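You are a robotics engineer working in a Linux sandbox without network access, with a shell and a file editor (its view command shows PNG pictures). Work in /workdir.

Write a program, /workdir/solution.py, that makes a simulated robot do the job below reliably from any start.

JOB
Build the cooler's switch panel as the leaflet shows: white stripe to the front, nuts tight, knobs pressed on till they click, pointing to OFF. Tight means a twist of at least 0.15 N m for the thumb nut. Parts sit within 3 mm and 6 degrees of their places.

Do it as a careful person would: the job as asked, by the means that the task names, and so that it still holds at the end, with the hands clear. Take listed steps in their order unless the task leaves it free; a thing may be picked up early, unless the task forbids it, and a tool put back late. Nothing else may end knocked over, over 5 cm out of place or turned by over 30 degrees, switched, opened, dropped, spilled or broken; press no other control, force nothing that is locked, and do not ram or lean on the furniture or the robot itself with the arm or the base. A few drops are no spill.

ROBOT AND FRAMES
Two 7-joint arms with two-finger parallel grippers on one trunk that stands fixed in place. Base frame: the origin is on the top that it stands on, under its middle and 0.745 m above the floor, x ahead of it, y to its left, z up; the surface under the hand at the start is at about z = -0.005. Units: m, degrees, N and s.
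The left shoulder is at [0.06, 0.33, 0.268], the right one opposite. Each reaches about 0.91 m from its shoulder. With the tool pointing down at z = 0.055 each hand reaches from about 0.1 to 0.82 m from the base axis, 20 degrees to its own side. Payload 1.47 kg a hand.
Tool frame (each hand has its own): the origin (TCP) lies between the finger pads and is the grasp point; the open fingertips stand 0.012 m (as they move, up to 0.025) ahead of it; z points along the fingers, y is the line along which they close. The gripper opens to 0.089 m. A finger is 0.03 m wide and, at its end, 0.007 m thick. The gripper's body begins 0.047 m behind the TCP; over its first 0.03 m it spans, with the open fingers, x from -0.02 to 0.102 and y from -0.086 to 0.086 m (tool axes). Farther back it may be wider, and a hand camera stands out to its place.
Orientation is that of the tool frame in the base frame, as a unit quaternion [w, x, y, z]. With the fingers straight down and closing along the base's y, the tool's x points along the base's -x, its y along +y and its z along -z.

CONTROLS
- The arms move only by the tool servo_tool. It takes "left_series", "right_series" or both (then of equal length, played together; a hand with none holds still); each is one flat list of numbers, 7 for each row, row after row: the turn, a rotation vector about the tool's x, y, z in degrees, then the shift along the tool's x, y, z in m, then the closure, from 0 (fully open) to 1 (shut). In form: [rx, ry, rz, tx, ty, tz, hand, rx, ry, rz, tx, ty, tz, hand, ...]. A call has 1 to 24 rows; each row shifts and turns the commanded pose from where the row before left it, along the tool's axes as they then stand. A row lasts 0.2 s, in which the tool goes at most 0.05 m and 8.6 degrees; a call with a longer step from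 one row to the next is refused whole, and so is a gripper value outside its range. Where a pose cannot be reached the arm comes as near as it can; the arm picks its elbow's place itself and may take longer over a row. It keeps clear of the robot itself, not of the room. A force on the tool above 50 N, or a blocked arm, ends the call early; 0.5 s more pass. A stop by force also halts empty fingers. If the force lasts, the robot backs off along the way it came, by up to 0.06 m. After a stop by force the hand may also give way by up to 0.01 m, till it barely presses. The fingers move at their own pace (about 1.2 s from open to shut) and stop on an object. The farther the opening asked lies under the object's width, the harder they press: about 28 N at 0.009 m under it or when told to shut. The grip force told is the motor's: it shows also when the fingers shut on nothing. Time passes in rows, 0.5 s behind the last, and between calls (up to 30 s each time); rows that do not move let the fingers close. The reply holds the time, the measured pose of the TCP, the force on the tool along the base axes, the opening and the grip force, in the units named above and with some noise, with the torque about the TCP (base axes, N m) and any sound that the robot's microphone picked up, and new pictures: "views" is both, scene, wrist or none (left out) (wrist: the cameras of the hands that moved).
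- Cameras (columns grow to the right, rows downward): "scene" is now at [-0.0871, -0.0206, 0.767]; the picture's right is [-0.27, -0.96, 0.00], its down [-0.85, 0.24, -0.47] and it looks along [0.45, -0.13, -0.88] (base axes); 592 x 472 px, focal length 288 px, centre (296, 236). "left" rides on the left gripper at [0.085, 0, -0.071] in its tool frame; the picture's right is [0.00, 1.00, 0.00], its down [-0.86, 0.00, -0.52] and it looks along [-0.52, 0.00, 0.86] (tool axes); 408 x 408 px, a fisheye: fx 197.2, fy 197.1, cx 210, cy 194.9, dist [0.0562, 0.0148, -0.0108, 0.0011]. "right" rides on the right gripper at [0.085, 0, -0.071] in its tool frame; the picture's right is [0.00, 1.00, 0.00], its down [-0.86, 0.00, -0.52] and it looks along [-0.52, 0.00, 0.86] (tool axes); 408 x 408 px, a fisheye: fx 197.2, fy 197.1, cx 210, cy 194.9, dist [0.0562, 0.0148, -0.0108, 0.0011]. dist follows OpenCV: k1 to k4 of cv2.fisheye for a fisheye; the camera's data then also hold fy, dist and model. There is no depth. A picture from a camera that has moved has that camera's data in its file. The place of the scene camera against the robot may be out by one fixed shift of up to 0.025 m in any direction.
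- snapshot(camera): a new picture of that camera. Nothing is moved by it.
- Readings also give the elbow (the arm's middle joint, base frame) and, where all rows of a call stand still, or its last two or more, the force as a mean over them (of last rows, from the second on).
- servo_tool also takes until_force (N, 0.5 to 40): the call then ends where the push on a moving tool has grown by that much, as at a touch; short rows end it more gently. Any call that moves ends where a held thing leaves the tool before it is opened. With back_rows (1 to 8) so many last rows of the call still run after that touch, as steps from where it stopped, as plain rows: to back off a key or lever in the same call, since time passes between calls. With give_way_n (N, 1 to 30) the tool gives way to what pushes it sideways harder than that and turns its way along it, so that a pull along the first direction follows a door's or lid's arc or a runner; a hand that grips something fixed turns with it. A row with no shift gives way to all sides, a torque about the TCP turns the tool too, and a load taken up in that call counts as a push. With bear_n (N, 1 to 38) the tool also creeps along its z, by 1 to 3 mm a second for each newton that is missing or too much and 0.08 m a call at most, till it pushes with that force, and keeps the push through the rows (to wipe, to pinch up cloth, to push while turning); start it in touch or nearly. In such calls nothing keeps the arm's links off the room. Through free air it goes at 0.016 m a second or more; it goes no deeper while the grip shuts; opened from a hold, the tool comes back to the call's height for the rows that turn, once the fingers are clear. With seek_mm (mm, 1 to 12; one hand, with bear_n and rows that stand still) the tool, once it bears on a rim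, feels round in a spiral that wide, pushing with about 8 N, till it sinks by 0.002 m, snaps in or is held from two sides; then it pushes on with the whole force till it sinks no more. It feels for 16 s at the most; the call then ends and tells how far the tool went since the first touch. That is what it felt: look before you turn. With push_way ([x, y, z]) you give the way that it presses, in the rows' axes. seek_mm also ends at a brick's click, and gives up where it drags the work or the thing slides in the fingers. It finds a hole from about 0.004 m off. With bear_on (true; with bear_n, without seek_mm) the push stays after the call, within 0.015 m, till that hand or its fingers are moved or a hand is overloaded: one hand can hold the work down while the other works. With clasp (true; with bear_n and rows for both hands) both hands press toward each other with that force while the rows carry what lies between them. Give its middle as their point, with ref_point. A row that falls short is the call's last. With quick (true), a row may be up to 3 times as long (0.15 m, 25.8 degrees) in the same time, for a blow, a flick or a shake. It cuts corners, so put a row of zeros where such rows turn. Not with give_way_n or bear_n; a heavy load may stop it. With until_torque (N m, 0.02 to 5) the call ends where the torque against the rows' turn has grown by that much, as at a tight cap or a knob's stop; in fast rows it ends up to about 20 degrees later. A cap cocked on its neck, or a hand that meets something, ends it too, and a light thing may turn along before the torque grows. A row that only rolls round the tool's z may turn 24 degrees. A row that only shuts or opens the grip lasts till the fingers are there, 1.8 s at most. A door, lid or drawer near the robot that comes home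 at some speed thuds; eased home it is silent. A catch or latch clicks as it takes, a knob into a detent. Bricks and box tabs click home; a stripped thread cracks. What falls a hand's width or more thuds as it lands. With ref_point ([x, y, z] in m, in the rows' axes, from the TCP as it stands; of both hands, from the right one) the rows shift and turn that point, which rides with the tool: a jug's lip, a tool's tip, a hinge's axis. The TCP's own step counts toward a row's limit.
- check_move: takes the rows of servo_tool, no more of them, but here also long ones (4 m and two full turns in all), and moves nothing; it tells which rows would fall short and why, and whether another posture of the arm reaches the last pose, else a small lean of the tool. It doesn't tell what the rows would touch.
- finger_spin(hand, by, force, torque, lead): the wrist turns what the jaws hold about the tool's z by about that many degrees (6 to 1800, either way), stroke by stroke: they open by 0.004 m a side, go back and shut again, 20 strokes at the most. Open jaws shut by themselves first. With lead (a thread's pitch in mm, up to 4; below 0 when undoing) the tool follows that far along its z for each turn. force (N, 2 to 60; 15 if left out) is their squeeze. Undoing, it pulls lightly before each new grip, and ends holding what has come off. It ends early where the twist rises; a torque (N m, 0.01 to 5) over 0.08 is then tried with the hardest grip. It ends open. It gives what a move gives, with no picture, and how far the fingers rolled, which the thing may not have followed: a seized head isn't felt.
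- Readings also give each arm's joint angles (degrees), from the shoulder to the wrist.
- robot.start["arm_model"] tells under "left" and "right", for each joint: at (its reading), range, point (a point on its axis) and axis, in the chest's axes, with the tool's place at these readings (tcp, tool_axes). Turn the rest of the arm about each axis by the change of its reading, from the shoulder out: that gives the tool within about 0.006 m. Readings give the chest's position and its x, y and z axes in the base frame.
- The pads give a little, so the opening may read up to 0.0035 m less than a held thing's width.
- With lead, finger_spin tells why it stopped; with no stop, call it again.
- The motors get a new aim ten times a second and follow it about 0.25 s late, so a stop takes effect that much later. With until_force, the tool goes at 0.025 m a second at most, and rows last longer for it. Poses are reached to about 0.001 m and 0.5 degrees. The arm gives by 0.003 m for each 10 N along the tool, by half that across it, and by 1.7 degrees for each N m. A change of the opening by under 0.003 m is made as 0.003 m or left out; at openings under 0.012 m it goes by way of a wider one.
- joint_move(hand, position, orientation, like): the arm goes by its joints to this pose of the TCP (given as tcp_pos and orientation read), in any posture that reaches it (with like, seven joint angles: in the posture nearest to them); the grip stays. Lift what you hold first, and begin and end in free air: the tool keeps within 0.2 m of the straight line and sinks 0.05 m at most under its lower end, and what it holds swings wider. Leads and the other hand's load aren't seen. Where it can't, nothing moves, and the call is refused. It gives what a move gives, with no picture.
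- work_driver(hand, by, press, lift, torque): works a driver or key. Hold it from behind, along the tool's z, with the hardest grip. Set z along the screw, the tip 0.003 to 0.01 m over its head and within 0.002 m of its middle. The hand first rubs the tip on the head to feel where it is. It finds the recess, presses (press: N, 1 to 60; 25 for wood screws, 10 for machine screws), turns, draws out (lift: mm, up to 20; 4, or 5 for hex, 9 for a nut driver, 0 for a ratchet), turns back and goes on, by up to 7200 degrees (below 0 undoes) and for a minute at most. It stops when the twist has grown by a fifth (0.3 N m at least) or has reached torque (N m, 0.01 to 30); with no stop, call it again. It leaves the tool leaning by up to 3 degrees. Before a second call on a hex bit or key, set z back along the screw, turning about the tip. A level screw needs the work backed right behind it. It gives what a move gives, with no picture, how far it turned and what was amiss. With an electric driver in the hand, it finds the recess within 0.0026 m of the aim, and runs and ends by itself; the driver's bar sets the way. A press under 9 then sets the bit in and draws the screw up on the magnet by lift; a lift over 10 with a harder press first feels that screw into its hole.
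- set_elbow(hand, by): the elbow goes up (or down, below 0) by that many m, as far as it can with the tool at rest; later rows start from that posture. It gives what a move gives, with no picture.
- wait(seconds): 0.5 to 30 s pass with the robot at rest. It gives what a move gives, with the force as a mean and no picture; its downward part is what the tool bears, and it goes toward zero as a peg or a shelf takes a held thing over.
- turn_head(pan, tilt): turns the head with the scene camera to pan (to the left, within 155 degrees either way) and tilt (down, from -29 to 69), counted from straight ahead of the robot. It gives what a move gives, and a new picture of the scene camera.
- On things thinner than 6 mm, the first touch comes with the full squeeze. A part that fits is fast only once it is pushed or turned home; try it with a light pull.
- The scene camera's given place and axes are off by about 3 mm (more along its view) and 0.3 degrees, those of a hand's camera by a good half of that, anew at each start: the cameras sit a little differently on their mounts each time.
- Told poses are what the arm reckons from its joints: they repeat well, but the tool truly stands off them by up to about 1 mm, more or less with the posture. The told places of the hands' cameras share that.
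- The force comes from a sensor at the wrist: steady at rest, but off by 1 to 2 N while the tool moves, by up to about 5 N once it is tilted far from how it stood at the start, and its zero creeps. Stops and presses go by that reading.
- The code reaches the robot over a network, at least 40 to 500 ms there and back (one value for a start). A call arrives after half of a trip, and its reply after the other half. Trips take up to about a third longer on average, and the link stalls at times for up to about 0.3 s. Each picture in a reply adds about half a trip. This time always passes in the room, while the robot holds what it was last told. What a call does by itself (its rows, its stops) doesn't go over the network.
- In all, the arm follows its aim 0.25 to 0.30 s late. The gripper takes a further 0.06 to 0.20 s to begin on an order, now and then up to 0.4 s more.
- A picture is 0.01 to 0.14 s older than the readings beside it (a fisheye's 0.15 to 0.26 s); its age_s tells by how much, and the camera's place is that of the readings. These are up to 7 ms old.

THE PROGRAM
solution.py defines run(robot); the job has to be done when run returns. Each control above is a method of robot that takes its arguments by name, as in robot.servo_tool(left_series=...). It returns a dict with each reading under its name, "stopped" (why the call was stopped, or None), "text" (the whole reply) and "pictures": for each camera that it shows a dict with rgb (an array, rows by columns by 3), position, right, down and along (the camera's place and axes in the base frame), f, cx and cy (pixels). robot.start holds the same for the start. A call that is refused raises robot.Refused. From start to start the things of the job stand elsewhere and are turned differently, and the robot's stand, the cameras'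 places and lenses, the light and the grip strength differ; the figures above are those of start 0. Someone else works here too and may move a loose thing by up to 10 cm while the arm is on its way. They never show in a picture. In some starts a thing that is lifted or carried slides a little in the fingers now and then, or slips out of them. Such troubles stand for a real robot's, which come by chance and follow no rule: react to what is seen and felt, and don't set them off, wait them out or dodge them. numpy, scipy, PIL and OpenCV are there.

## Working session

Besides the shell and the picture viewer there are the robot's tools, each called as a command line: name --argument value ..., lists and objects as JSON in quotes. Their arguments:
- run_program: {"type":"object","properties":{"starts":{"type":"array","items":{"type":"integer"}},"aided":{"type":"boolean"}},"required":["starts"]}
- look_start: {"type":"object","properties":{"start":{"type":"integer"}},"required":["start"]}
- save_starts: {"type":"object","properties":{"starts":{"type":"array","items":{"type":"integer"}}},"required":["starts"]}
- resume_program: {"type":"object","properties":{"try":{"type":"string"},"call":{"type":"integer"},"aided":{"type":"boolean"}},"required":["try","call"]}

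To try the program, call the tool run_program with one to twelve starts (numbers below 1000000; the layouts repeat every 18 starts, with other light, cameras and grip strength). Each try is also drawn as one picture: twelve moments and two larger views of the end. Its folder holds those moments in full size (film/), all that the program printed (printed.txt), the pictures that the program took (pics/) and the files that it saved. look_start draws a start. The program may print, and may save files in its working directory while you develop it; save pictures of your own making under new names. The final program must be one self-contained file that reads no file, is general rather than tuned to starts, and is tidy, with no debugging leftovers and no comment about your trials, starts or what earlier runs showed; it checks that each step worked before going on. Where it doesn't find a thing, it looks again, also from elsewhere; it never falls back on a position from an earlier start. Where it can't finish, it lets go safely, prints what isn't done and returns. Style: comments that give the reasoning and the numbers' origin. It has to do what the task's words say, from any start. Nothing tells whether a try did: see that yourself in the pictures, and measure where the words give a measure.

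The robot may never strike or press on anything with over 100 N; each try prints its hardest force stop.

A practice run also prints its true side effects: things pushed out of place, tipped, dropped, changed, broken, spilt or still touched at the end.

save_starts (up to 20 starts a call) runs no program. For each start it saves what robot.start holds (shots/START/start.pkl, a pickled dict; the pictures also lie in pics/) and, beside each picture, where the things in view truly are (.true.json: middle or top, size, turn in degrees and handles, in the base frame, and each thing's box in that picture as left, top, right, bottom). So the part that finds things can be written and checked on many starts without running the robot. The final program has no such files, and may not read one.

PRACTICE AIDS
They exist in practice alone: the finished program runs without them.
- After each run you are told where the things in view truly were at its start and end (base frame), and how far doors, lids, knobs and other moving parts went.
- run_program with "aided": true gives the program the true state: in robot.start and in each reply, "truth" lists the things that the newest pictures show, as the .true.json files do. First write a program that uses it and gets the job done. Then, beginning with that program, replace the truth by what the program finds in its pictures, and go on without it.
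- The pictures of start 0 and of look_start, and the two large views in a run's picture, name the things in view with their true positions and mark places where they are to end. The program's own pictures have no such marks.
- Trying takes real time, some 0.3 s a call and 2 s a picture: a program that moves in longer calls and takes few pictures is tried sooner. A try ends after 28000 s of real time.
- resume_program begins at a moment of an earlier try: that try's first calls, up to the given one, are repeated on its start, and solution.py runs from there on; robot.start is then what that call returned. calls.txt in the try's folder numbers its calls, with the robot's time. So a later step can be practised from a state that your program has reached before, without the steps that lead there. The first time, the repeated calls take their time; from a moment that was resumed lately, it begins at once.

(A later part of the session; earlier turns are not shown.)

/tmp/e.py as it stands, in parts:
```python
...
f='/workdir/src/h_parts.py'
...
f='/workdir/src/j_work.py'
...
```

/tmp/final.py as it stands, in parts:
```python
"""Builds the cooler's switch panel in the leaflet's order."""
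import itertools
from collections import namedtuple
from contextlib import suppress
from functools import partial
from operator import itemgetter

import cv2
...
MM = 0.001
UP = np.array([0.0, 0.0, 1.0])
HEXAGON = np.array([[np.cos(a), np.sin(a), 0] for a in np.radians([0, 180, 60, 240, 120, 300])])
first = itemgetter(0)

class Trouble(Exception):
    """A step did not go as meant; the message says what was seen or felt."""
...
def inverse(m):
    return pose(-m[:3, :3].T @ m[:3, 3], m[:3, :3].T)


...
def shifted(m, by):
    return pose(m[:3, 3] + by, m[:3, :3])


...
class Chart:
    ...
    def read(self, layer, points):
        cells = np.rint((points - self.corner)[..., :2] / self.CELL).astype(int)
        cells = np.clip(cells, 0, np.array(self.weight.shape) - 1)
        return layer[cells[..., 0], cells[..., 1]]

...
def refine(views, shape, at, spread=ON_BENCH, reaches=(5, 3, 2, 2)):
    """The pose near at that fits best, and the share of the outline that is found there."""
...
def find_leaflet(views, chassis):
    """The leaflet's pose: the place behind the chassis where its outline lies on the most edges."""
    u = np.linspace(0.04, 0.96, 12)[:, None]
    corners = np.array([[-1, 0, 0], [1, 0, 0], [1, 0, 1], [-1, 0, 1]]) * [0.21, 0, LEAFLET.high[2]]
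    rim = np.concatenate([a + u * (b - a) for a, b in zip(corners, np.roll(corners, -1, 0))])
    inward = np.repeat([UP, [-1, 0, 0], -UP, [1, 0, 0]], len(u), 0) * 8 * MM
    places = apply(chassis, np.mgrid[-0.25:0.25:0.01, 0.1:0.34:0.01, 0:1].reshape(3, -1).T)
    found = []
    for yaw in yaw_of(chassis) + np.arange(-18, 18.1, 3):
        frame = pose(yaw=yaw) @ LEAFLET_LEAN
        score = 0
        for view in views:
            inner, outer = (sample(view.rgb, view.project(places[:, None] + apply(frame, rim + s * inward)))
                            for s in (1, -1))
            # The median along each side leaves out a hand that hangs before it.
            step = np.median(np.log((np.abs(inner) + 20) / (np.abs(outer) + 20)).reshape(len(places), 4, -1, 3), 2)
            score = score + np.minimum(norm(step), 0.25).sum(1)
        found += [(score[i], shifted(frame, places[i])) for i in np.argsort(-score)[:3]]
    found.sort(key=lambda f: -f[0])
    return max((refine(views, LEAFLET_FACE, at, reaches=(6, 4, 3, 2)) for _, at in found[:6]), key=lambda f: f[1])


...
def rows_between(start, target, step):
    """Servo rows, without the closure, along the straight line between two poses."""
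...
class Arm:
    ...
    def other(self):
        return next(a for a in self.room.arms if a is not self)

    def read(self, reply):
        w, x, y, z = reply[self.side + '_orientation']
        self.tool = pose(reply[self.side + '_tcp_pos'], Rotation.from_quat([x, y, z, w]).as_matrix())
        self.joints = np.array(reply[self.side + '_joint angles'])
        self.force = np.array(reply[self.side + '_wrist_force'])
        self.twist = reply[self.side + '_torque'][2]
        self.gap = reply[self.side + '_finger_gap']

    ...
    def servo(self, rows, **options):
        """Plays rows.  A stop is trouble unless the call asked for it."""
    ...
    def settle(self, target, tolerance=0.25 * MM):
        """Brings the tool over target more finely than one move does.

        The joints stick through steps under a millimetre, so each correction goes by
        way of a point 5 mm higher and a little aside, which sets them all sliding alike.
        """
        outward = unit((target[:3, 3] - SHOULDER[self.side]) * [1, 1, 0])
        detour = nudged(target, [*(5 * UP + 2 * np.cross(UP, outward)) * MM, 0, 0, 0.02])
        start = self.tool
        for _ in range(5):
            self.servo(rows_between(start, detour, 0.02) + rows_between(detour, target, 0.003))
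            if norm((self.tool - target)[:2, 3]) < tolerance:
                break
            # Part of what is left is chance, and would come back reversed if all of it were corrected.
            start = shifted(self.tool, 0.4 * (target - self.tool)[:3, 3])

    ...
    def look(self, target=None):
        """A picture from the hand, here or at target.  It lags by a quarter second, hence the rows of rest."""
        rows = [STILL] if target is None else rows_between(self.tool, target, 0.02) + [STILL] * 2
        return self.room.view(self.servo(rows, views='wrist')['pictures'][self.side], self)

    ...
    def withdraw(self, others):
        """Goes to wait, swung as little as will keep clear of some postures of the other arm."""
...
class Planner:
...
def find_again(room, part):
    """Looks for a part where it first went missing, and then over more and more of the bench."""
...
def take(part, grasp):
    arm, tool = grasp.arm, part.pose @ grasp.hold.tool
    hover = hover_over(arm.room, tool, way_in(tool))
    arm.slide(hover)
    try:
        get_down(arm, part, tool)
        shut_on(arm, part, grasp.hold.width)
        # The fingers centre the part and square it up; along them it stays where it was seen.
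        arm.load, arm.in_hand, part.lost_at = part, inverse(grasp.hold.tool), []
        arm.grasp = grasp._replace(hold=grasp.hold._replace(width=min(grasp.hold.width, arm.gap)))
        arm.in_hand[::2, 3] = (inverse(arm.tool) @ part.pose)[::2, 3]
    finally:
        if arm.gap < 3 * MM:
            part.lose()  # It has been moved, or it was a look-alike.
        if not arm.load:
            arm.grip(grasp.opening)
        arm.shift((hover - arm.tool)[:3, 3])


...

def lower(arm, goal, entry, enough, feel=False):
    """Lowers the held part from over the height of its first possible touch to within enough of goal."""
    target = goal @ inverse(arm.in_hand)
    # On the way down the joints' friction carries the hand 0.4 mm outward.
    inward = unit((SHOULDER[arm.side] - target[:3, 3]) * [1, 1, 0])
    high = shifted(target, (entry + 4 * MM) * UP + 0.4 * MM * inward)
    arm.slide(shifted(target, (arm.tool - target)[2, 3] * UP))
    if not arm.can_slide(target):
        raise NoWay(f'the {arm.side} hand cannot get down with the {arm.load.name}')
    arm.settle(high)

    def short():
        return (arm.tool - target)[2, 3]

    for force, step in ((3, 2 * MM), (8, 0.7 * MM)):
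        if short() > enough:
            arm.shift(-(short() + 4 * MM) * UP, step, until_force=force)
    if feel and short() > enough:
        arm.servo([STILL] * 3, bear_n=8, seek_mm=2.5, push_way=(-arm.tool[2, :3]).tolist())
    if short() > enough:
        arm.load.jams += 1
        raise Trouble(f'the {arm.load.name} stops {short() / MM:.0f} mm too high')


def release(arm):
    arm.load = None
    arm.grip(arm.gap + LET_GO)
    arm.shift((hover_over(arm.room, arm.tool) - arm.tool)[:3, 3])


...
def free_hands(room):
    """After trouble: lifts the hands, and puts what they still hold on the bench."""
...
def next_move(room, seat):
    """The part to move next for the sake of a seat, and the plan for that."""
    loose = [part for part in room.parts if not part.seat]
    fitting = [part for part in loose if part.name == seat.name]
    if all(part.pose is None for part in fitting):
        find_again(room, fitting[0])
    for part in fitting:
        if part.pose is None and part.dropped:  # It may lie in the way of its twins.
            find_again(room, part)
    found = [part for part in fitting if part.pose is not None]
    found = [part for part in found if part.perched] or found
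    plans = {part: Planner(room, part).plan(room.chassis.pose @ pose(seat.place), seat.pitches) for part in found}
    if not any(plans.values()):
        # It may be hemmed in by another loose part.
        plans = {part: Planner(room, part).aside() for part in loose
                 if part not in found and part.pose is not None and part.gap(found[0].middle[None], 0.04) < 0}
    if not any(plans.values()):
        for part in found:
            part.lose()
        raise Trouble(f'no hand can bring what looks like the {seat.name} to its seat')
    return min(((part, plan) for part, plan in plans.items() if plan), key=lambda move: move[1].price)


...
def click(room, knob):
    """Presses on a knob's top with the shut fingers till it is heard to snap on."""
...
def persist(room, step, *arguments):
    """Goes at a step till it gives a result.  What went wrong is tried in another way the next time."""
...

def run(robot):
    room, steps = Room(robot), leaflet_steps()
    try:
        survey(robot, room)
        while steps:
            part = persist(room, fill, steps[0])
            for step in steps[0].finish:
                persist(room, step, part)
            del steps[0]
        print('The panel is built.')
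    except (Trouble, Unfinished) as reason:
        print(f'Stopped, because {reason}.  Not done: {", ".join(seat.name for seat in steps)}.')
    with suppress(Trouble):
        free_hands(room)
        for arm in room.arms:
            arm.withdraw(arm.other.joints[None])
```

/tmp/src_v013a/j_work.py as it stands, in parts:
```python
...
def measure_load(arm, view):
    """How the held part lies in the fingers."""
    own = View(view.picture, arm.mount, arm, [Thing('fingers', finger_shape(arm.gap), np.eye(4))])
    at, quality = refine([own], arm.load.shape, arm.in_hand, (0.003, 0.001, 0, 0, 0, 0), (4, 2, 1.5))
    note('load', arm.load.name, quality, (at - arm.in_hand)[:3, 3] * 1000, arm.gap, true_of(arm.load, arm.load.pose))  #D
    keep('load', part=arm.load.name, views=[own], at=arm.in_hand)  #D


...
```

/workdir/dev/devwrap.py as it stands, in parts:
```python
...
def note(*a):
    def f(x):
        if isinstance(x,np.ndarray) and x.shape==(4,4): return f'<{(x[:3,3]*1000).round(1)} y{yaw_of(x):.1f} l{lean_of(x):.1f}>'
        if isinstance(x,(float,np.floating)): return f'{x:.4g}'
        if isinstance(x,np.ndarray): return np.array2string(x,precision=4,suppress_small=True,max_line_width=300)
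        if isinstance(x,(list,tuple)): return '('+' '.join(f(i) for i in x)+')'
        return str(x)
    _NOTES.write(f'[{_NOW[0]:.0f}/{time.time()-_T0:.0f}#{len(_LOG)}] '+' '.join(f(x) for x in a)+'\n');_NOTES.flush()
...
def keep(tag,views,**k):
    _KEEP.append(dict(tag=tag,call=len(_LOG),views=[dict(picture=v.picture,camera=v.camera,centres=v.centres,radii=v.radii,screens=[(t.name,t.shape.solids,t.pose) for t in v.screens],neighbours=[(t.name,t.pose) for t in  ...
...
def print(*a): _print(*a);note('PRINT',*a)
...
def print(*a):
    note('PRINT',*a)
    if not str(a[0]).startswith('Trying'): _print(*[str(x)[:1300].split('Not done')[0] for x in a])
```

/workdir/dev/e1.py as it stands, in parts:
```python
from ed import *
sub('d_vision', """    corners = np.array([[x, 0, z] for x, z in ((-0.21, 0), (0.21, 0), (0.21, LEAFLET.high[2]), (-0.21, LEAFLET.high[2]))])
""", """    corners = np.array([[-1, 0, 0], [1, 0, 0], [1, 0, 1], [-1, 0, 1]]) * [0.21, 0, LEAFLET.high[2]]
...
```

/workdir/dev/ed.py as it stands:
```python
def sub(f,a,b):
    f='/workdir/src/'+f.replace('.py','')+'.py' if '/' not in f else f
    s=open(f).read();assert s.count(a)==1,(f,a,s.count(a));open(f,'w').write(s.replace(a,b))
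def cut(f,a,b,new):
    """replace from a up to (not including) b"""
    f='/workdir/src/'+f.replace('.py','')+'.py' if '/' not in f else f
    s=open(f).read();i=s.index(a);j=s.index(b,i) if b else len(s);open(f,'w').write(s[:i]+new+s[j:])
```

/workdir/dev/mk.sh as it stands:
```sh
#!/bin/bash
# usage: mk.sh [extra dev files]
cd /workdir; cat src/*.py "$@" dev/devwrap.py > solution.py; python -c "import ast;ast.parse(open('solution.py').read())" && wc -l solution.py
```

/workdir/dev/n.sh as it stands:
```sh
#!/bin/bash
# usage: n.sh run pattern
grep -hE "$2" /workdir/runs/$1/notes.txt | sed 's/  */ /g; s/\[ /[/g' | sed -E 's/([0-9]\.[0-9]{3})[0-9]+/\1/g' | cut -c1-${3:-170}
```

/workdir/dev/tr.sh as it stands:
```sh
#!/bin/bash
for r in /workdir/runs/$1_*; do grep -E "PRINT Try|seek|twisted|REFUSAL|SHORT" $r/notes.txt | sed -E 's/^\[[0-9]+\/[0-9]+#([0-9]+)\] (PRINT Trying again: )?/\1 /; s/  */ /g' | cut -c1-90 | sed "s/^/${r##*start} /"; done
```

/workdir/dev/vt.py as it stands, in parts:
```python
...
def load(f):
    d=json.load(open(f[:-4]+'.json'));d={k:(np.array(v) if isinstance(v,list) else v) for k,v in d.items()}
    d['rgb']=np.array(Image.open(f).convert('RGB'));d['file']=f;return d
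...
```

```bash
cd /workdir/dev && cat > e2.py <<'EOF'
from ed import *
sub('j_work', """    for part in fitting:
        if part.pose is None and part.dropped:  # It may lie in the way of its twins.
            find_again(room, part)
""", """    for part in loose:
        if part.pose is None and part.lost_at:  # It may lie in the way of the others.
            find_again(room, part)
""")
sub('f_arm', """            self.servo(rows_between(start, detour, 0.02) + rows_between(detour, target, 0.003))
""", """            rows = rows_between(start, detour, 0.02) + rows_between(detour, target, 0.003)
            if self.servo(rows, until_force=8)['stopped']:
                raise Trouble(f'the {self.side} hand meets something on its way down')
""")
sub('j_work', """def lower(arm, goal""", """def measure_load(arm, most):
    \"\"\"The held part's pose as the hand's camera sees it, if it may have slid down in the fingers by up to most.\"\"\"
    views, part = [arm.look()], arm.load
    keep('stuck', part=part.name, views=views, at=part.pose)  #D
    fits = [refine(views, part.shape, shifted(part.pose, -by * UP), (0, 0, 0.01, 0, 0, 0), (3, 2, 1.5))
            for by in (0, most / 2, most)]
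    return max(fits, key=second)[0]


def lower(arm, goal""")
sub('j_work', """    if short() > enough:
        keep('stuck', part=arm.load.name, views=[arm.look()], at=arm.load.pose)  #D
        arm.load.jams += 1
        raise Trouble(f'the {arm.load.name} stops {short() / MM:.0f} mm too high')
""", """    if short() > enough:
        # It is home all the same if it has slid in the fingers by just that much, which is 10 mm at most.
        part.pose = measure_load(arm, short())
        note('slid', short() * 1000, (part.pose - goal)[2, 3] * 1000)  #D
        if short() > 10 * MM or abs((part.pose - goal)[2, 3]) > 2.5 * MM:
            part.jams += 1
            raise Trouble(f'the {part.name} stops {short() / MM:.0f} mm too high')
""")
sub('j_work', """    target = goal @ inverse(arm.in_hand)
""", """    part, target = arm.load, goal @ inverse(arm.in_hand)
""")
sub('j_work', "cannot get down with the {arm.load.name}", "cannot get down with the {part.name}")
sub('a_head', "first = itemgetter(0)", "first, second = itemgetter(0), itemgetter(1)")
sub('d_vision', "for _, at in found[:6]), key=lambda f: f[1])", "for _, at in found[:6]), key=second)")
sub('d_vision', "found.sort(key=lambda f: -f[0])", "found.sort(key=first, reverse=True)")
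EOF
python e2.py; cd ..; python dev/final.py; dev/n.sh 023_start102 'plate' 200 | head -20
```

```text
2225 lines
undefined set()
3 blank 0
[52/85#27] cand face plate 0.513 <[438. 123.6 -1.9] y-132.6 l0.0> T[1.1 -0.7 0.9 y-0.4 l0]
[52/86#27] found face plate 0.513 <[438. 123.6 -1.9] y-132.6 l0.0> T[1.1 -0.7 0.9 y-0.4 l0]
[504/542#290] PLAN face plate right 20.2 True <[0. 0. 30.4] y180.0 l180.0> [47. 29. 3. 96. -2. 55. 4.] [63. 40. 0. 78. -0. 62. 20.]
[524/555#302] measure face plate 2 0.460 0 <[439. 123.3 -2.8] y-132.6 l0.0> 1.402 0.017 T[0.1 -0.3 1.8 y-0.4 l0]
[532/560#307] grip face plate 0.058 [0.315 -0.278 0.792] [0.4 0.1 0.8]
[570/628#319] PRINT Trying again: the face plate stops 3 mm too high.
[587/651#331] PLAN face plate left 60.17 True <[0. 0. 30.4] y180.0 l180.0> [24. 2. 6. 135. -0. 44. 77.] [17. -23. -0. 159. -0. 44. 60.]
[607/664#343] measure face plate 2 0.453 0 <[434.1 118.3 -2.6] y-133.0 l0.0> 1.15 0.430 T[1.0 -0.4 1.6 y0.0 l0]
[615/669#348] grip face plate 0.058 [-0.486 0.927 0.688] [1.2 0.2 0.4]
[643/711#362] PRINT Trying again: the face plate stops 3 mm too high.
[658/731#373] PLAN face plate left 89.61 True <[0. 0. 30.4] y-0.0 l180.0> [27. 2. 2. 134. -0. 44. -103.] [17. -23. -0. 159. -0. 44. -120.]
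[680/746#384] measure face plate 2 0.498 0 <[435.1 118.7 -2.9] y-132.6 l0.0> 1.574 0.015 T[0.9 0.2 1.9 y0.6 l0]
[688/752#389] grip face plate 0.058 [-0.033 -0.469 0.542] [0.1 0.5 0.7]
[707/787#399] PRINT Trying again: the face plate stops 3 mm too high.
[723/806#409] PLAN face plate right 134.3 True <[30. 0. 30.4] y180.0 l180.0> [47. 23. 4. 106. -2. 51. 4.] [65. 34. -2. 88. 1. 58. 20.]
[744/820#422] measure face plate 2 0.454 0 <[435. 117.9 -2.6] y-132.4 l0.0> 0.847 0.162 T[1.0 0.1 1.6 y0.4 l0]
[752/826#427] grip face plate 0.058 [0.484 -0.034 0.485] [0. 0.1 0. ]
[788/891#440] PRINT Trying again: the face plate stops 7 mm too high.
[807/915#453] PLAN face plate right 143.2 True <[-2.3 0. 33.6] y-180.0 l165.0> [47. 48. 5. 63. -3. 84. 4.] [61. 61. -1. 41. 5. 93. 17.]
[823/926#464] measure face plate 2 0.458 0 <[434.4 117.8 -2.9] y-132.6 l0.0> 1.184 0.003 T[0.6 0.1 1.9 y-0.4 l0]
```

```bash
cd /workdir/dev && cat > e3.py <<'EOF'
from ed import *
cut('j_work', """    if short() > enough:
        # It is home all the same""", "\n\ndef release", """    if enough < short() < 10 * MM:
        # It may have slid down in the fingers by that much, and be home all the same.
        part.pose = measure_load(arm, short())
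        note('slid', short() * 1000, (part.pose - goal)[2, 3] * 1000)  #D
        if -3 * MM < (part.pose - goal)[2, 3] < MM:
            return
    if short() > enough:
        part.jams += 1
        raise Trouble(f'the {part.name} stops {short() / MM:.0f} mm too high')
""")
EOF
python e3.py; cd ..; sed -i 's/PRINT Try|seek|twisted/PRINT Try|slid|twisted/' dev/tr.sh; python dev/final.py; dev/mk.sh
```

```text
2227 lines
undefined set()
3 blank 0
2306 solution.py
```

run_program --starts '[127,132,133,134,135,136,137,138,139,140,141,142]' --aided true

```text
start 127: the program ran to its end; ended at 1317 s after 784 calls; force stops 0; side effects: none; picture: runs/028_start127/film.png
truly, at the start (base frame, m): blue switch middle [0.151, 0.249, 0.013], turned -55.0 degrees; black switch middle [0.256, 0.291, 0.013], turned 91.0 degrees; yellow switch middle [0.096, 0.142, 0.013], turned 40.0 degrees; capacitor middle [0.111, 0.044, 0.004], turned 104.0 degrees; pilot lamp middle [0.295, 0.227, 0.009], turned 152.0 degrees; fuse holder middle [0.258, 0.339, 0.009], turned 112.0 degrees; face plate middle [0.351, 0.024, 0.006], turned -89.0 degrees; thumb nut middle [0.346, -0.288, 0.0], turned 14.0 degrees; thumb nut middle [0.367, -0.373, 0.0], turned 21.0 degrees; pointer knob middle [0.365, -0.199, 0.002], turned -64.0 degrees; pointer knob middle [0.268, -0.285, 0.002], turned -104.0 degrees; pointer knob middle [0.207, -0.423, 0.002], turned -67.0 degrees; panel leaflet middle [0.522, -0.178, 0.126], turned -88.0 degrees; panel chassis middle [0.252, -0.069, 0.024], turned -86.0 degrees
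truly, at the end (base frame, m): pilot lamp middle [0.25, -0.034, 0.02], turned 65.0 degrees; fuse holder middle [0.255, -0.106, 0.02], turned 117.0 degrees; face plate middle [0.253, -0.07, 0.017], turned -86.0 degrees; thumb nut middle [0.243, 0.067, 0.037], turned 11.0 degrees; thumb nut middle [0.261, -0.206, 0.037], turned -58.0 degrees; pointer knob middle [0.248, 0.002, 0.042], turned -86.0 degrees; pointer knob middle [0.252, -0.07, 0.042], turned -86.0 degrees; pointer knob middle [0.257, -0.141, 0.042], turned -86.0 degrees
The panel is built.

start 132: the program ran to its end; ended at 1042 s after 639 calls; force stops 0; side effects: none; picture: runs/028_start132/film.png
truly, at the start (base frame, m): blue switch middle [0.539, 0.456, 0.018], turned -131.0 degrees; black switch middle [0.68, 0.414, 0.018], turned -121.0 degrees; yellow switch middle [0.456, 0.496, 0.018], turned -144.0 degrees; capacitor middle [0.505, 0.284, 0.009], turned 23.0 degrees; pilot lamp middle [0.435, 0.424, 0.014], turned 75.0 degrees; fuse holder middle [0.602, 0.54, 0.014], turned -54.0 degrees; face plate middle [0.382, 0.032, 0.011], turned 43.0 degrees; thumb nut middle [0.243, 0.01, 0.005], turned -2.0 degrees; thumb nut middle [0.186, -0.062, 0.005], turned -38.0 degrees; pointer knob middle [0.172, 0.219, 0.007], turned -100.0 degrees; pointer knob middle [0.163, 0.008, 0.007], turned 168.0 degrees; pointer knob middle [0.103, -0.024, 0.007], turned -152.0 degrees; panel leaflet middle [0.57, -0.009, 0.131], turned -139.0 degrees; panel chassis middle [0.351, 0.242, 0.029], turned -139.0 degrees
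truly, at the end (base frame, m): pilot lamp middle [0.378, 0.267, 0.025], turned 85.0 degrees; fuse holder middle [0.324, 0.219, 0.025], turned -42.0 degrees; face plate middle [0.351, 0.244, 0.022], turned -139.0 degrees; thumb nut middle [0.454, 0.333, 0.042], turned 90.0 degrees; thumb nut middle [0.248, 0.153, 0.042], turned -68.0 degrees; pointer knob middle [0.405, 0.29, 0.047], turned -139.0 degrees; pointer knob middle [0.351, 0.243, 0.047], turned -139.0 degrees; pointer knob middle [0.297, 0.196, 0.047], turned -139.0 degrees
The panel is built.

start 133: the program ran to its end; ended at 1294 s after 659 calls; force stops 0; side effects: none; picture: runs/028_start133/film.png
truly, at the start (base frame, m): blue switch middle [0.022, -0.089, 0.013], turned -43.0 degrees; yellow switch middle [0.086, -0.118, 0.013], turned -10.0 degrees; capacitor middle [0.319, -0.29, 0.003], turned -122.0 degrees; pilot lamp middle [0.047, 0.226, 0.008], turned 18.0 degrees; fuse holder middle [0.043, -0.159, 0.009], turned -118.0 degrees; face plate middle [0.368, -0.086, 0.006], turned -27.0 degrees; thumb nut middle [0.5, -0.24, 0.0], turned 50.0 degrees; thumb nut middle [0.586, -0.334, 0.0], turned 70.0 degrees; pointer knob middle [0.402, -0.337, 0.002], turned 19.0 degrees; pointer knob middle [0.51, -0.378, 0.002], turned 177.0 degrees; pointer knob middle [0.656, -0.353, 0.002], turned -13.0 degrees; panel leaflet middle [0.542, 0.015, 0.125], turned -40.0 degrees; panel chassis middle [0.281, -0.163, 0.023], turned -44.0 degrees
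truly, at the end (base frame, m): blue switch middle [0.231, -0.109, 0.024], turned -44.0 degrees; black switch middle [0.284, -0.16, 0.024], turned -44.0 degrees; yellow switch middle [0.336, -0.21, 0.024], turned -44.0 degrees; pilot lamp middle [0.255, -0.137, 0.019], turned -174.0 degrees; fuse holder middle [0.307, -0.187, 0.02], turned -43.0 degrees; face plate middle [0.281, -0.162, 0.017], turned -44.0 degrees; thumb nut middle [0.182, -0.067, 0.037], turned 111.0 degrees; thumb nut middle [0.38, -0.257, 0.037], turned 78.0 degrees; pointer knob middle [0.333, -0.213, 0.042], turned -43.0 degrees; pointer knob middle [0.228, -0.112, 0.042], turned -44.0 degrees; pointer knob middle [0.281, -0.163, 0.042], turned -44.0 degrees
The panel is built.

start 134: the simulator could not run this start; take another

start 135: the program ran to its end; ended at 1174 s after 660 calls; force stops 0; side effects: none; picture: runs/028_start135/film.png
truly, at the start (base frame, m): blue switch middle [0.346, 0.386, 0.011], turned -97.0 degrees; black switch middle [0.412, 0.44, 0.011], turned -93.0 degrees; yellow switch middle [0.214, 0.271, 0.011], turned -70.0 degrees; capacitor middle [0.24, 0.593, 0.001], turned -136.0 degrees; pilot lamp middle [0.447, 0.129, 0.006], turned 112.0 degrees; fuse holder middle [0.455, 0.185, 0.007], turned -177.0 degrees; face plate middle [0.386, 0.118, 0.004], turned -96.0 degrees; thumb nut middle [0.439, -0.061, -0.002], turned -13.0 degrees; thumb nut middle [0.331, -0.194, -0.002], turned -41.0 degrees; pointer knob middle [0.164, -0.025, 0.0], turned -81.0 degrees; pointer knob middle [0.088, -0.167, 0.0], turned -163.0 degrees; pointer knob middle [0.11, -0.25, 0.0], turned -103.0 degrees; panel leaflet middle [0.586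, 0.046, 0.124], turned -96.0 degrees; panel chassis middle [0.254, 0.079, 0.021], turned -96.0 degrees
truly, at the end (base frame, m): pilot lamp middle [0.259, 0.115, 0.017], turned 16.0 degrees; fuse holder middle [0.252, 0.044, 0.018], turned 178.0 degrees; face plate middle [0.255, 0.079, 0.015], turned -96.0 degrees; thumb nut middle [0.269, 0.216, 0.035], turned -91.0 degrees; thumb nut middle [0.241, -0.056, 0.035], turned -56.0 degrees; pointer knob middle [0.262, 0.152, 0.04], turned -94.0 degrees; pointer knob middle [0.255, 0.08, 0.04], turned -96.0 degrees; pointer knob middle [0.248, 0.009, 0.04], turned -97.0 degrees
The panel is built.

start 136: the program ran to its end; ended at 1084 s after 657 calls; force stops 0; side effects: none; picture: runs/028_start136/film.png
truly, at the start (base frame, m): blue switch middle [0.411, 0.52, 0.02], turned -122.0 degrees; black switch middle [0.667, 0.468, 0.02], turned 90.0 degrees; yellow switch middle [0.448, 0.461, 0.02], turned 12.0 degrees; capacitor middle [0.497, 0.328, 0.01], turned -92.0 degrees; pilot lamp middle [0.727, 0.302, 0.015], turned 130.0 degrees; fuse holder middle [0.795, 0.311, 0.016], turned 115.0 degrees; face plate middle [0.421, 0.12, 0.013], turned 54.0 degrees; thumb nut middle [0.253, 0.071, 0.007], turned -77.0 degrees; thumb nut middle [0.235, -0.05, 0.007], turned -43.0 degrees; pointer knob middle [0.137, 0.184, 0.009], turned -100.0 degrees; pointer knob middle [0.065, 0.116, 0.009], turned -164.0 degrees; pointer knob middle [0.151, 0.047, 0.009], turned -148.0 degrees; panel leaflet middle [0.583, 0.035, 0.132], turned -133.0 degrees; panel chassis middle [0.344, 0.258, 0.03], turned -133.0 degrees
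truly, at the end (base frame, m): black switch middle [0.346, 0.256, 0.031], turned -133.0 degrees; yellow switch middle [0.296, 0.204, 0.031], turned -133.0 degrees; pilot lamp middle [0.368, 0.285, 0.026], turned 148.0 degrees; fuse holder middle [0.319, 0.233, 0.027], turned -19.0 degrees; face plate middle [0.343, 0.26, 0.024], turned -133.0 degrees; thumb nut middle [0.25, 0.159, 0.044], turned -69.0 degrees; thumb nut middle [0.437, 0.358, 0.044], turned 82.0 degrees; pointer knob middle [0.343, 0.258, 0.049], turned -132.0 degrees; pointer knob middle [0.293, 0.206, 0.049], turned -133.0 degrees; pointer knob middle [0.393, 0.312, 0.049], turned -133.0 degrees
The panel is built.

start 137: the program ran to its end; ended at 1092 s after 640 calls; force stops 0; side effects: none; picture: runs/028_start137/film.png
truly, at the start (base frame, m): blue switch middle [0.225, -0.033, 0.014], turned 67.0 degrees; black switch middle [0.245, 0.101, 0.014], turned -34.0 degrees; yellow switch middle [0.275, -0.253, 0.014], turned 10.0 degrees; capacitor middle [0.199, -0.214, 0.004], turned -117.0 degrees; pilot lamp middle [0.078, 0.064, 0.009], turned 119.0 degrees; fuse holder middle [0.153, -0.01, 0.01], turned 91.0 degrees; face plate middle [0.461, -0.178, 0.007], turned -54.0 degrees; thumb nut middle [0.563, -0.345, 0.001], turned 16.0 degrees; thumb nut middle [0.697, -0.399, 0.001], turned 75.0 degrees; pointer knob middle [0.507, -0.41, 0.003], turned 9.0 degrees; pointer knob middle [0.629, -0.432, 0.003], turned -90.0 degrees; pointer knob middle [0.509, -0.566, 0.003], turned -96.0 degrees; panel leaflet middle [0.565, 0.017, 0.126], turned -44.0 degrees; panel chassis middle [0.377, -0.239, 0.024], turned -47.0 degrees
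truly, at the end (base frame, m): blue switch middle [0.332, -0.183, 0.025], turned -47.0 degrees; black switch middle [0.38, -0.237, 0.025], turned -47.0 degrees; yellow switch middle [0.429, -0.29, 0.025], turned -47.0 degrees; pilot lamp middle [0.353, -0.213, 0.02], turned 10.0 degrees; fuse holder middle [0.402, -0.266, 0.021], turned 73.0 degrees; face plate middle [0.378, -0.239, 0.018], turned -47.0 degrees; thumb nut middle [0.285, -0.138, 0.038], turned 47.0 degrees; thumb nut middle [0.471, -0.34, 0.038], turned 77.0 degrees; pointer knob middle [0.329, -0.186, 0.043], turned -47.0 degrees; pointer knob middle [0.426, -0.292, 0.043], turned -48.0 degrees; pointer knob middle [0.377, -0.239, 0.043], turned -46.0 degrees
The panel is built.

start 138: the program ran to its end; ended at 1095 s after 646 calls; force stops 0; side effects: none; picture: runs/028_start138/film.png
truly, at the start (base frame, m): blue switch middle [0.338, 0.291, 0.012], turned -111.0 degrees; black switch middle [0.36, 0.351, 0.012], turned -73.0 degrees; yellow switch middle [0.369, 0.167, 0.012], turned -92.0 degrees; capacitor middle [0.299, 0.224, 0.003], turned 23.0 degrees; pilot lamp middle [0.223, 0.268, 0.008], turned 134.0 degrees; fuse holder middle [0.234, 0.185, 0.008], turned 6.0 degrees; face plate middle [0.361, -0.056, 0.005], turned -88.0 degrees; thumb nut middle [0.347, -0.266, -0.001], turned 10.0 degrees; thumb nut middle [0.308, -0.38, -0.001], turned 3.0 degrees; pointer knob middle [0.167, -0.25, 0.001], turned -49.0 degrees; pointer knob middle [0.212, -0.332, 0.001], turned -174.0 degrees; pointer knob middle [0.22, -0.415, 0.001], turned -95.0 degrees; panel leaflet middle [0.547, -0.027, 0.125], turned -90.0 degrees; panel chassis middle [0.214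, -0.033, 0.023], turned -92.0 degrees
truly, at the end (base frame, m): pilot lamp middle [0.215, 0.003, 0.019], turned 118.0 degrees; fuse holder middle [0.213, -0.069, 0.019], turned 34.0 degrees; face plate middle [0.214, -0.033, 0.016], turned -92.0 degrees; thumb nut middle [0.219, 0.104, 0.036], turned 88.0 degrees; thumb nut middle [0.21, -0.17, 0.036], turned 52.0 degrees; pointer knob middle [0.215, -0.033, 0.041], turned -91.0 degrees; pointer knob middle [0.216, 0.039, 0.041], turned -91.0 degrees; pointer knob middle [0.211, -0.105, 0.041], turned -91.0 degrees
The panel is built.

start 139: the program ran to its end; ended at 1269 s after 752 calls; force stops 0; side effects: none; picture: runs/028_start139/film.png
truly, at the start (base frame, m): blue switch middle [0.164, 0.297, 0.01], turned -164.0 degrees; black switch middle [0.313, 0.464, 0.01], turned 145.0 degrees; yellow switch middle [0.144, 0.115, 0.01], turned -96.0 degrees; capacitor middle [0.295, 0.172, 0.001], turned -91.0 degrees; pilot lamp middle [0.385, -0.063, 0.006], turned 102.0 degrees; fuse holder middle [0.405, 0.235, 0.006], turned 96.0 degrees; face plate middle [0.33, -0.041, 0.003], turned -90.0 degrees; thumb nut middle [0.38, -0.258, -0.003], turned 10.0 degrees; thumb nut middle [0.364, -0.367, -0.003], turned 19.0 degrees; pointer knob middle [0.172, -0.179, -0.001], turned -38.0 degrees; pointer knob middle [0.276, -0.283, -0.001], turned -161.0 degrees; pointer knob middle [0.232, -0.403, -0.001], turned -42.0 degrees; panel leaflet middle [0.549, -0.074, 0.123], turned -88.0 degrees; panel chassis middle [0.251, -0.015, 0.021], turned -91.0 degrees
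truly, at the end (base frame, m): pilot lamp middle [0.253, 0.02, 0.017], turned -169.0 degrees; fuse holder middle [0.251, -0.052, 0.017], turned 5.0 degrees; face plate middle [0.251, -0.016, 0.014], turned -91.0 degrees; thumb nut middle [0.253, 0.121, 0.034], turned 61.0 degrees; thumb nut middle [0.25, -0.153, 0.034], turned 99.0 degrees; pointer knob middle [0.251, -0.016, 0.039], turned -91.0 degrees; pointer knob middle [0.252, 0.055, 0.039], turned -91.0 degrees; pointer knob middle [0.251, -0.088, 0.039], turned -90.0 degrees
The panel is built.

start 140: the program ran to its end; ended at 1331 s after 747 calls; force stops 0; side effects: none; picture: runs/028_start140/film.png
truly, at the start (base frame, m): blue switch middle [0.095, -0.182, 0.013], turned -44.0 degrees; black switch middle [0.053, 0.158, 0.013], turned -156.0 degrees; yellow switch middle [0.187, -0.049, 0.013], turned -41.0 degrees; capacitor middle [0.067, -0.078, 0.004], turned 154.0 degrees; pilot lamp middle [0.256, -0.24, 0.009], turned 126.0 degrees; fuse holder middle [0.126, 0.021, 0.009], turned -122.0 degrees; face plate middle [0.35, -0.123, 0.006], turned -45.0 degrees; thumb nut middle [0.513, -0.233, 0.0], turned 23.0 degrees; thumb nut middle [0.596, -0.315, 0.0], turned 30.0 degrees; pointer knob middle [0.488, -0.305, 0.002], turned -73.0 degrees; pointer knob middle [0.527, -0.432, 0.002], turned -115.0 degrees; pointer knob middle [0.658, -0.463, 0.002], turned -12.0 degrees; panel leaflet middle [0.565, 0.002, 0.126], turned -50.0 degrees; panel chassis middle [0.308, -0.216, 0.024], turned -49.0 degrees
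truly, at the end (base frame, m): blue switch middle [0.264, -0.157, 0.024], turned -50.0 degrees; black switch middle [0.311, -0.212, 0.024], turned -49.0 degrees; yellow switch middle [0.358, -0.267, 0.024], turned -49.0 degrees; pilot lamp middle [0.285, -0.188, 0.02], turned -164.0 degrees; fuse holder middle [0.332, -0.242, 0.02], turned -142.0 degrees; face plate middle [0.309, -0.215, 0.017], turned -49.0 degrees; thumb nut middle [0.219, -0.111, 0.037], turned 52.0 degrees; thumb nut middle [0.397, -0.319, 0.037], turned 135.0 degrees; pointer knob middle [0.355, -0.27, 0.043], turned -49.0 degrees; pointer knob middle [0.261, -0.16, 0.043], turned -48.0 degrees; pointer knob middle [0.308, -0.215, 0.043], turned -49.0 degrees
The panel is built.

start 141: the program ran to its end; ended at 1423 s after 802 calls; force stops 0; side effects: none; picture: runs/028_start141/film.png
truly, at the start (base frame, m): blue switch middle [0.187, -0.034, 0.02], turned -104.0 degrees; black switch middle [0.023, -0.115, 0.02], turned 176.0 degrees; yellow switch middle [0.137, -0.118, 0.02], turned -82.0 degrees; capacitor middle [0.253, -0.098, 0.01], turned -27.0 degrees; pilot lamp middle [0.066, -0.031, 0.015], turned -77.0 degrees; fuse holder middle [0.133, -0.278, 0.016], turned 52.0 degrees; face plate middle [0.462, -0.237, 0.013], turned 136.0 degrees; thumb nut middle [0.542, -0.409, 0.007], turned 29.0 degrees; thumb nut middle [0.619, -0.397, 0.007], turned 17.0 degrees; pointer knob middle [0.385, -0.5, 0.009], turned -13.0 degrees; pointer knob middle [0.55, -0.476, 0.009], turned -92.0 degrees; pointer knob middle [0.611, -0.515, 0.009], turned -44.0 degrees; panel leaflet middle [0.606, -0.133, 0.132], turned -50.0 degrees; panel chassis middle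 [0.327, -0.272, 0.03], turned -51.0 degrees
truly, at the end (base frame, m): blue switch middle [0.286, -0.214, 0.031], turned -51.0 degrees; black switch middle [0.331, -0.27, 0.031], turned -51.0 degrees; yellow switch middle [0.377, -0.326, 0.031], turned -51.0 degrees; pilot lamp middle [0.305, -0.244, 0.026], turned -41.0 degrees; fuse holder middle [0.351, -0.3, 0.027], turned -58.0 degrees; face plate middle [0.328, -0.272, 0.024], turned -51.0 degrees; thumb nut middle [0.242, -0.166, 0.044], turned 88.0 degrees; thumb nut middle [0.415, -0.378, 0.044], turned -13.0 degrees; pointer knob middle [0.283, -0.217, 0.049], turned -50.0 degrees; pointer knob middle [0.328, -0.273, 0.049], turned -51.0 degrees; pointer knob middle [0.374, -0.328, 0.049], turned -50.0 degrees
The panel is built.

start 142: the program ran to its end; ended at 1015 s after 622 calls; force stops 0; side effects: none; picture: runs/028_start142/film.png
truly, at the start (base frame, m): blue switch middle [0.434, 0.509, 0.018], turned -145.0 degrees; black switch middle [0.723, 0.473, 0.018], turned -144.0 degrees; yellow switch middle [0.58, 0.341, 0.018], turned -151.0 degrees; capacitor middle [0.602, 0.264, 0.009], turned -152.0 degrees; pilot lamp middle [0.357, 0.407, 0.014], turned 60.0 degrees; fuse holder middle [0.457, 0.651, 0.014], turned -94.0 degrees; face plate middle [0.439, 0.135, 0.011], turned 43.0 degrees; thumb nut middle [0.236, 0.049, 0.005], turned -31.0 degrees; thumb nut middle [0.232, -0.077, 0.005], turned -8.0 degrees; pointer knob middle [0.114, 0.154, 0.007], turned -75.0 degrees; pointer knob middle [0.152, 0.015, 0.007], turned -148.0 degrees; pointer knob middle [0.103, -0.057, 0.007], turned -93.0 degrees; panel leaflet middle [0.606, 0.037, 0.131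], turned -132.0 degrees; panel chassis middle [0.359, 0.262, 0.029], turned -132.0 degrees
truly, at the end (base frame, m): pilot lamp middle [0.383, 0.289, 0.025], turned 78.0 degrees; fuse holder middle [0.335, 0.236, 0.025], turned -105.0 degrees; face plate middle [0.359, 0.263, 0.022], turned -132.0 degrees; thumb nut middle [0.267, 0.161, 0.042], turned -52.0 degrees; thumb nut middle [0.452, 0.364, 0.042], turned 59.0 degrees; pointer knob middle [0.359, 0.263, 0.047], turned -131.0 degrees; pointer knob middle [0.408, 0.316, 0.047], turned -132.0 degrees; pointer knob middle [0.31, 0.209, 0.047], turned -133.0 degrees
The panel is built.
```

```bash
cd /workdir; ls -la runs/028_start134 2>&1 | head; dev/tr.sh 028 | grep -v SHORT
```

```text
ls: cannot access 'runs/028_start134': No such file or directory
127 26 REFUSAL joint_move it found no way there; nothing moved
127 56 slid 3.441 2.244
127 56 the yellow switch stops 3 mm too high.
127 131 slid 3.406 -1.314
127 421 the thumb nut slipped out of the fingers.
127 469 the left arm has no clear way.
127 470 the thumb nut slipped out of the fingers.
127 653 twisted 5.284 0.06 [-0.8 -0.7 0.5] snap
135 629 twisted 8.471 0 [-0.4 0.1 0.1] 
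136 161 the fingers shut to 0 mm, which is not the width of the pilot lamp.
137 65 the fingers shut to 0 mm, which is not the width of the black switch.
138 60 slid 5.604 0.4552
138 519 REFUSAL joint_move it found no way there; nothing moved
138 520 REFUSAL joint_move it found no way there; nothing moved
138 521 REFUSAL joint_move it found no way there; nothing moved
138 522 REFUSAL joint_move it found no way there; nothing moved
138 522 the left arm refuses the move.
139 102 the blue switch slipped out of the fingers.
139 159 the blue switch slipped out of the fingers.
139 292 the capacitor slipped out of the fingers.
140 362 the thumb nut slipped out of the fingers.
140 389 REFUSAL joint_move it found no way there; nothing moved
140 390 REFUSAL joint_move it found no way there; nothing moved
140 422 REFUSAL joint_move it found no way there; nothing moved
140 423 REFUSAL joint_move it found no way there; nothing moved
140 653 twisted -6.555 -0.03 [-0.1 -1.1 -0.4] 
141 179 the fingers shut to 0 mm, which is not the width of the pilot lamp.
141 406 the thumb nut slipped out of the fingers.
141 428 the thumb nut slipped out of the fingers.
141 437 no hand can bring what looks like the thumb nut to its seat.
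141 511 the thumb nut slipped out of the fingers.
```

save_starts --starts '[134]'

```text
start 134: the simulator could not run this start; take another
```

```bash
cd /workdir && cat > dev/w.sh <<'EOF'
#!/bin/bash
# usage: w.sh run from to [exclude]
awk -F'#' -v a=$2 -v b=$3 '{split($2,x,"]"); if (x[1]+0>=a && x[1]+0<=b) print}' /workdir/runs/$1/notes.txt | grep -vE "\] (${4:-move|sweep|cand})" | sed 's/  */ /g; s/\[ /[/g' | sed -E 's/([0-9]\.[0-9]{2})[0-9]+/\1/g' | cut -c1-170
EOF
chmod +x dev/w.sh; dev/w.sh 028_start127 50 57; dev/w.sh 028_start127 455 485;  dev/w.sh 028_start141 425 450; dev/w.sh 028_start138 515 526 cand
```

```text
[113/333#52] settled [0.22 -0.29 -0.04] 0.16 -0.11
[115/336#53] touch 3 [0.01 0.23 3.94] [0. 0. 0.2] T[-0.6 -0.0 -2.5 y-0.0 l0]
[117/338#54] touch 8 [0.31 0.23 3.94] [0.3 -0.1 0.5] T[-0.9 -0.0 -2.5 y-0.0 l0]
[134/361#55] seek [1.11 1.03 3.44] [-0.8 -1.3 9.4] T[-0.8 0.3 -2.0 y0.3 l0]
[135/363#56] slid 3.44 2.24
[135/363#56] PRINT Trying again: the yellow switch stops 3 mm too high.
[776/1061#455] touch 3 [0.22 -0.22 0.52] [-0.5 0. 0.4] T[0.0 -0.8 -14.8 y-179.7 l90]
[778/1064#457] PLAN thumb nut left 185.4 False <[0. 21. 13.9] y-90.0 l120.0> [20. 25. -4. 103. 16. 80. 21.] [-76. 59. 77. 136. 1. 48. -106.]
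[786/1072#463] measure thumb nut 2 0.73 0 <[411. 137. 2.4] y101.6 l90.0> 0.91 0.19 T[1.0 -0.4 -13.4 y-179.6 l90]
[795/1077#468] grip thumb nut 0.02 [-0.29 0.41 1.41] [-0.3 -0.4 -0.1]
[797/1083#469] PRINT Trying again: the left arm has no clear way.
[802/1088#470] PRINT Trying again: the thumb nut slipped out of the fingers.
[821/1105#479] found thumb nut 0.54 <[373.2 135.5 -8.5] y0.0 l0.0> T[-0.2 -0.5 1.5 y-22.0 l0]
[821/1106#479] PLAN thumb nut left 66.75 True <[0. 0. 29.2] y-60.0 l180.0> [33. -8. -1. 147. -0. 41. -28.] [68. 26. 2. 101. -1. 53. -16.]
[832/1114#485] measure thumb nut 2 0.50 0 <[373.3 135.5 -9.2] y0.0 l0.0> 0.65 0 T[-0.3 -0.5 2.2 y-22.0 l0]
[735/952#426] grip thumb nut 0.02 [-0.03 0.40 1.18] [0.1 0.3 0.2]
[739/958#428] PRINT Trying again: the thumb nut slipped out of the fingers.
[753/998#437] found thumb nut 0.45 <[316.5 -170.7 9. ] y-134.9 l90.0> T[0.6 1.7 -12.0 y36.9 l90]
[753/1001#437] PRINT Trying again: no hand can bring what looks like the thumb nut to its seat.
[795/1032#445] found thumb nut 0.54 <[319.8 -165.3 9. ] y-99.5 l90.0> T[-0.7 0.1 -12.0 y1.5 l90]
[795/1048#445] PLAN thumb nut left 534.6 False <[0. 22.4 -0.4] y173.2 l90.0> [64. 24. -2. 104. 1. 52. 52.] [59. -6. -4. 144. -1. 43. -74.]
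[892/1211#516] clicked 0.32 T[0.4 -2.0 1.0 y0.0 l0]
[897/1221#517] PLAN pointer knob left 133.9 True <[0. 0. 27.8] y15.0 l180.0> [82. 30. -3. 97. 2. 54. 44.] [51. -5. 16. 142. 2. 43. -11.]
[907/1227#519] move right [0.26 -0.19 0.58] [34. -22. 0. 75. 0. 127. 16.] off 0.6
[907/1227#519] REFUSAL joint_move it found no way there; nothing moved
[907/1227#519] refused left [61.4 -19.6 0. 153.2 0.1 46.6 134.6] [81.72 29.51 -2.56 96.66 1.56 53.85 44. ]
[909/1229#520] move left [0.19 -0.18 0.13] [77. 17. -2. 111. 1. 52. 67.] off 3.12
[909/1229#520] REFUSAL joint_move it found no way there; nothing moved
[909/1229#520] refused left [73.8 17.2 1.2 110.9 0.1 51.9 67.4] [81.72 29.51 -2.56 96.66 1.56 53.85 44. ]
[910/1230#521] move left [0.18 -0.21 0.12] [78. 23. -1. 104. 1. 53. 56.] off 1.58
[910/1230#521] REFUSAL joint_move it found no way there; nothing moved
[910/1230#521] refused left [76.3 23.4 0.9 103.6 0.2 53.2 56.3] [81.72 29.51 -2.56 96.66 1.56 53.85 44. ]
[912/1231#522] move left [0.27 -0.24 0.14] [71. 33. -2. 86. 2. 61. 34.] off 1.56
[912/1231#522] REFUSAL joint_move it found no way there; nothing moved
[912/1231#522] refused left [70.1 33.2 -0.9 85.6 0.7 61.2 34.6] [81.72 29.51 -2.56 96.66 1.56 53.85 44. ]
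[912/1231#522] PRINT Trying again: the left arm refuses the move.
[912/1243#522] PLAN pointer knob left 159.8 True <[0. 0. 27.8] y45.0 l180.0> [77. 30. 3. 97. -2. 54. 76.] [71. -5. -5. 142. -1. 43. 21.]
[922/1249#524] move left [0.16 -0.24 0.11] [77. 30. 3. 97. -2. 54. 76.] off 0.81
[922/1250#525] measure pointer knob 1 0.60 0 <[168.6 -248. -9.1] y-49.2 l0.0> 2.18 0.32 T[-1.6 -2.0 1.1 y0.2 l0]
```

```bash
cd /workdir/dev && cat > e4.py <<'EOF'
from ed import *
sub('j_work', """    with suppress(Trouble):
        free_hands(room)
        for arm in room.arms:
            arm.withdraw(arm.other.joints[None])
""", """    finally:
        with suppress(Unfinished):
            persist(room, stand_clear)
""")
sub('j_work', """def run(robot):""", """def stand_clear(room):
    \"\"\"Draws both arms up, away from the panel.\"\"\"
    for arm in room.arms:
        arm.withdraw(arm.other.joints[None])
    return True


def run(robot):""")
sub('a_head', '''"""Builds the cooler's switch panel in the leaflet's order."""''', '''"""Builds the cooler's switch panel in the leaflet's order.

The hand cameras first survey the bench; each thing is found by fitting its known shape to the pictures.
Then each part is measured from close by, taken, lowered into its seat by touch and looked at there.
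The nuts are turned till the wrist feels them tight, and the knobs are pressed till they are heard to click.
A part that is moved, slips or sticks is sought and taken anew.
"""''')
EOF
python e4.py; cd ..; python dev/final.py; python - <<'EOF'
import ast
t=ast.parse(open('/tmp/final.py').read())
n=0
for f in ast.walk(t):
    if isinstance(f,(ast.FunctionDef,ast.ClassDef)) and not ast.get_docstring(f) and f.end_lineno-f.lineno>5: print(f.name,f.lineno,f.end_lineno-f.lineno,end='; ')
EOF
grep -nEi "trial|start [0-9]|run[s]? |earlier|tuned|truth|debug|practice" /tmp/final.py
```

```text
2239 lines
undefined set()
3 blank 0
Arm 1021 258; all_parts 1528 18; take 1865 16; survey 2204 10; run 2224 14; __init__ 140 10; __init__ 437 16; __init__ 956 10; __init__ 1022 9; read 1037 6; call 1045 16; __init__ 1387 10; work_out 1661 27; clear 1193 9; 253:# origin under its middle; on the chassis x runs to the right and y to the back.
2083:    """Runs a nut down its stud stroke by stroke, till the wrist feels it tight."""
```

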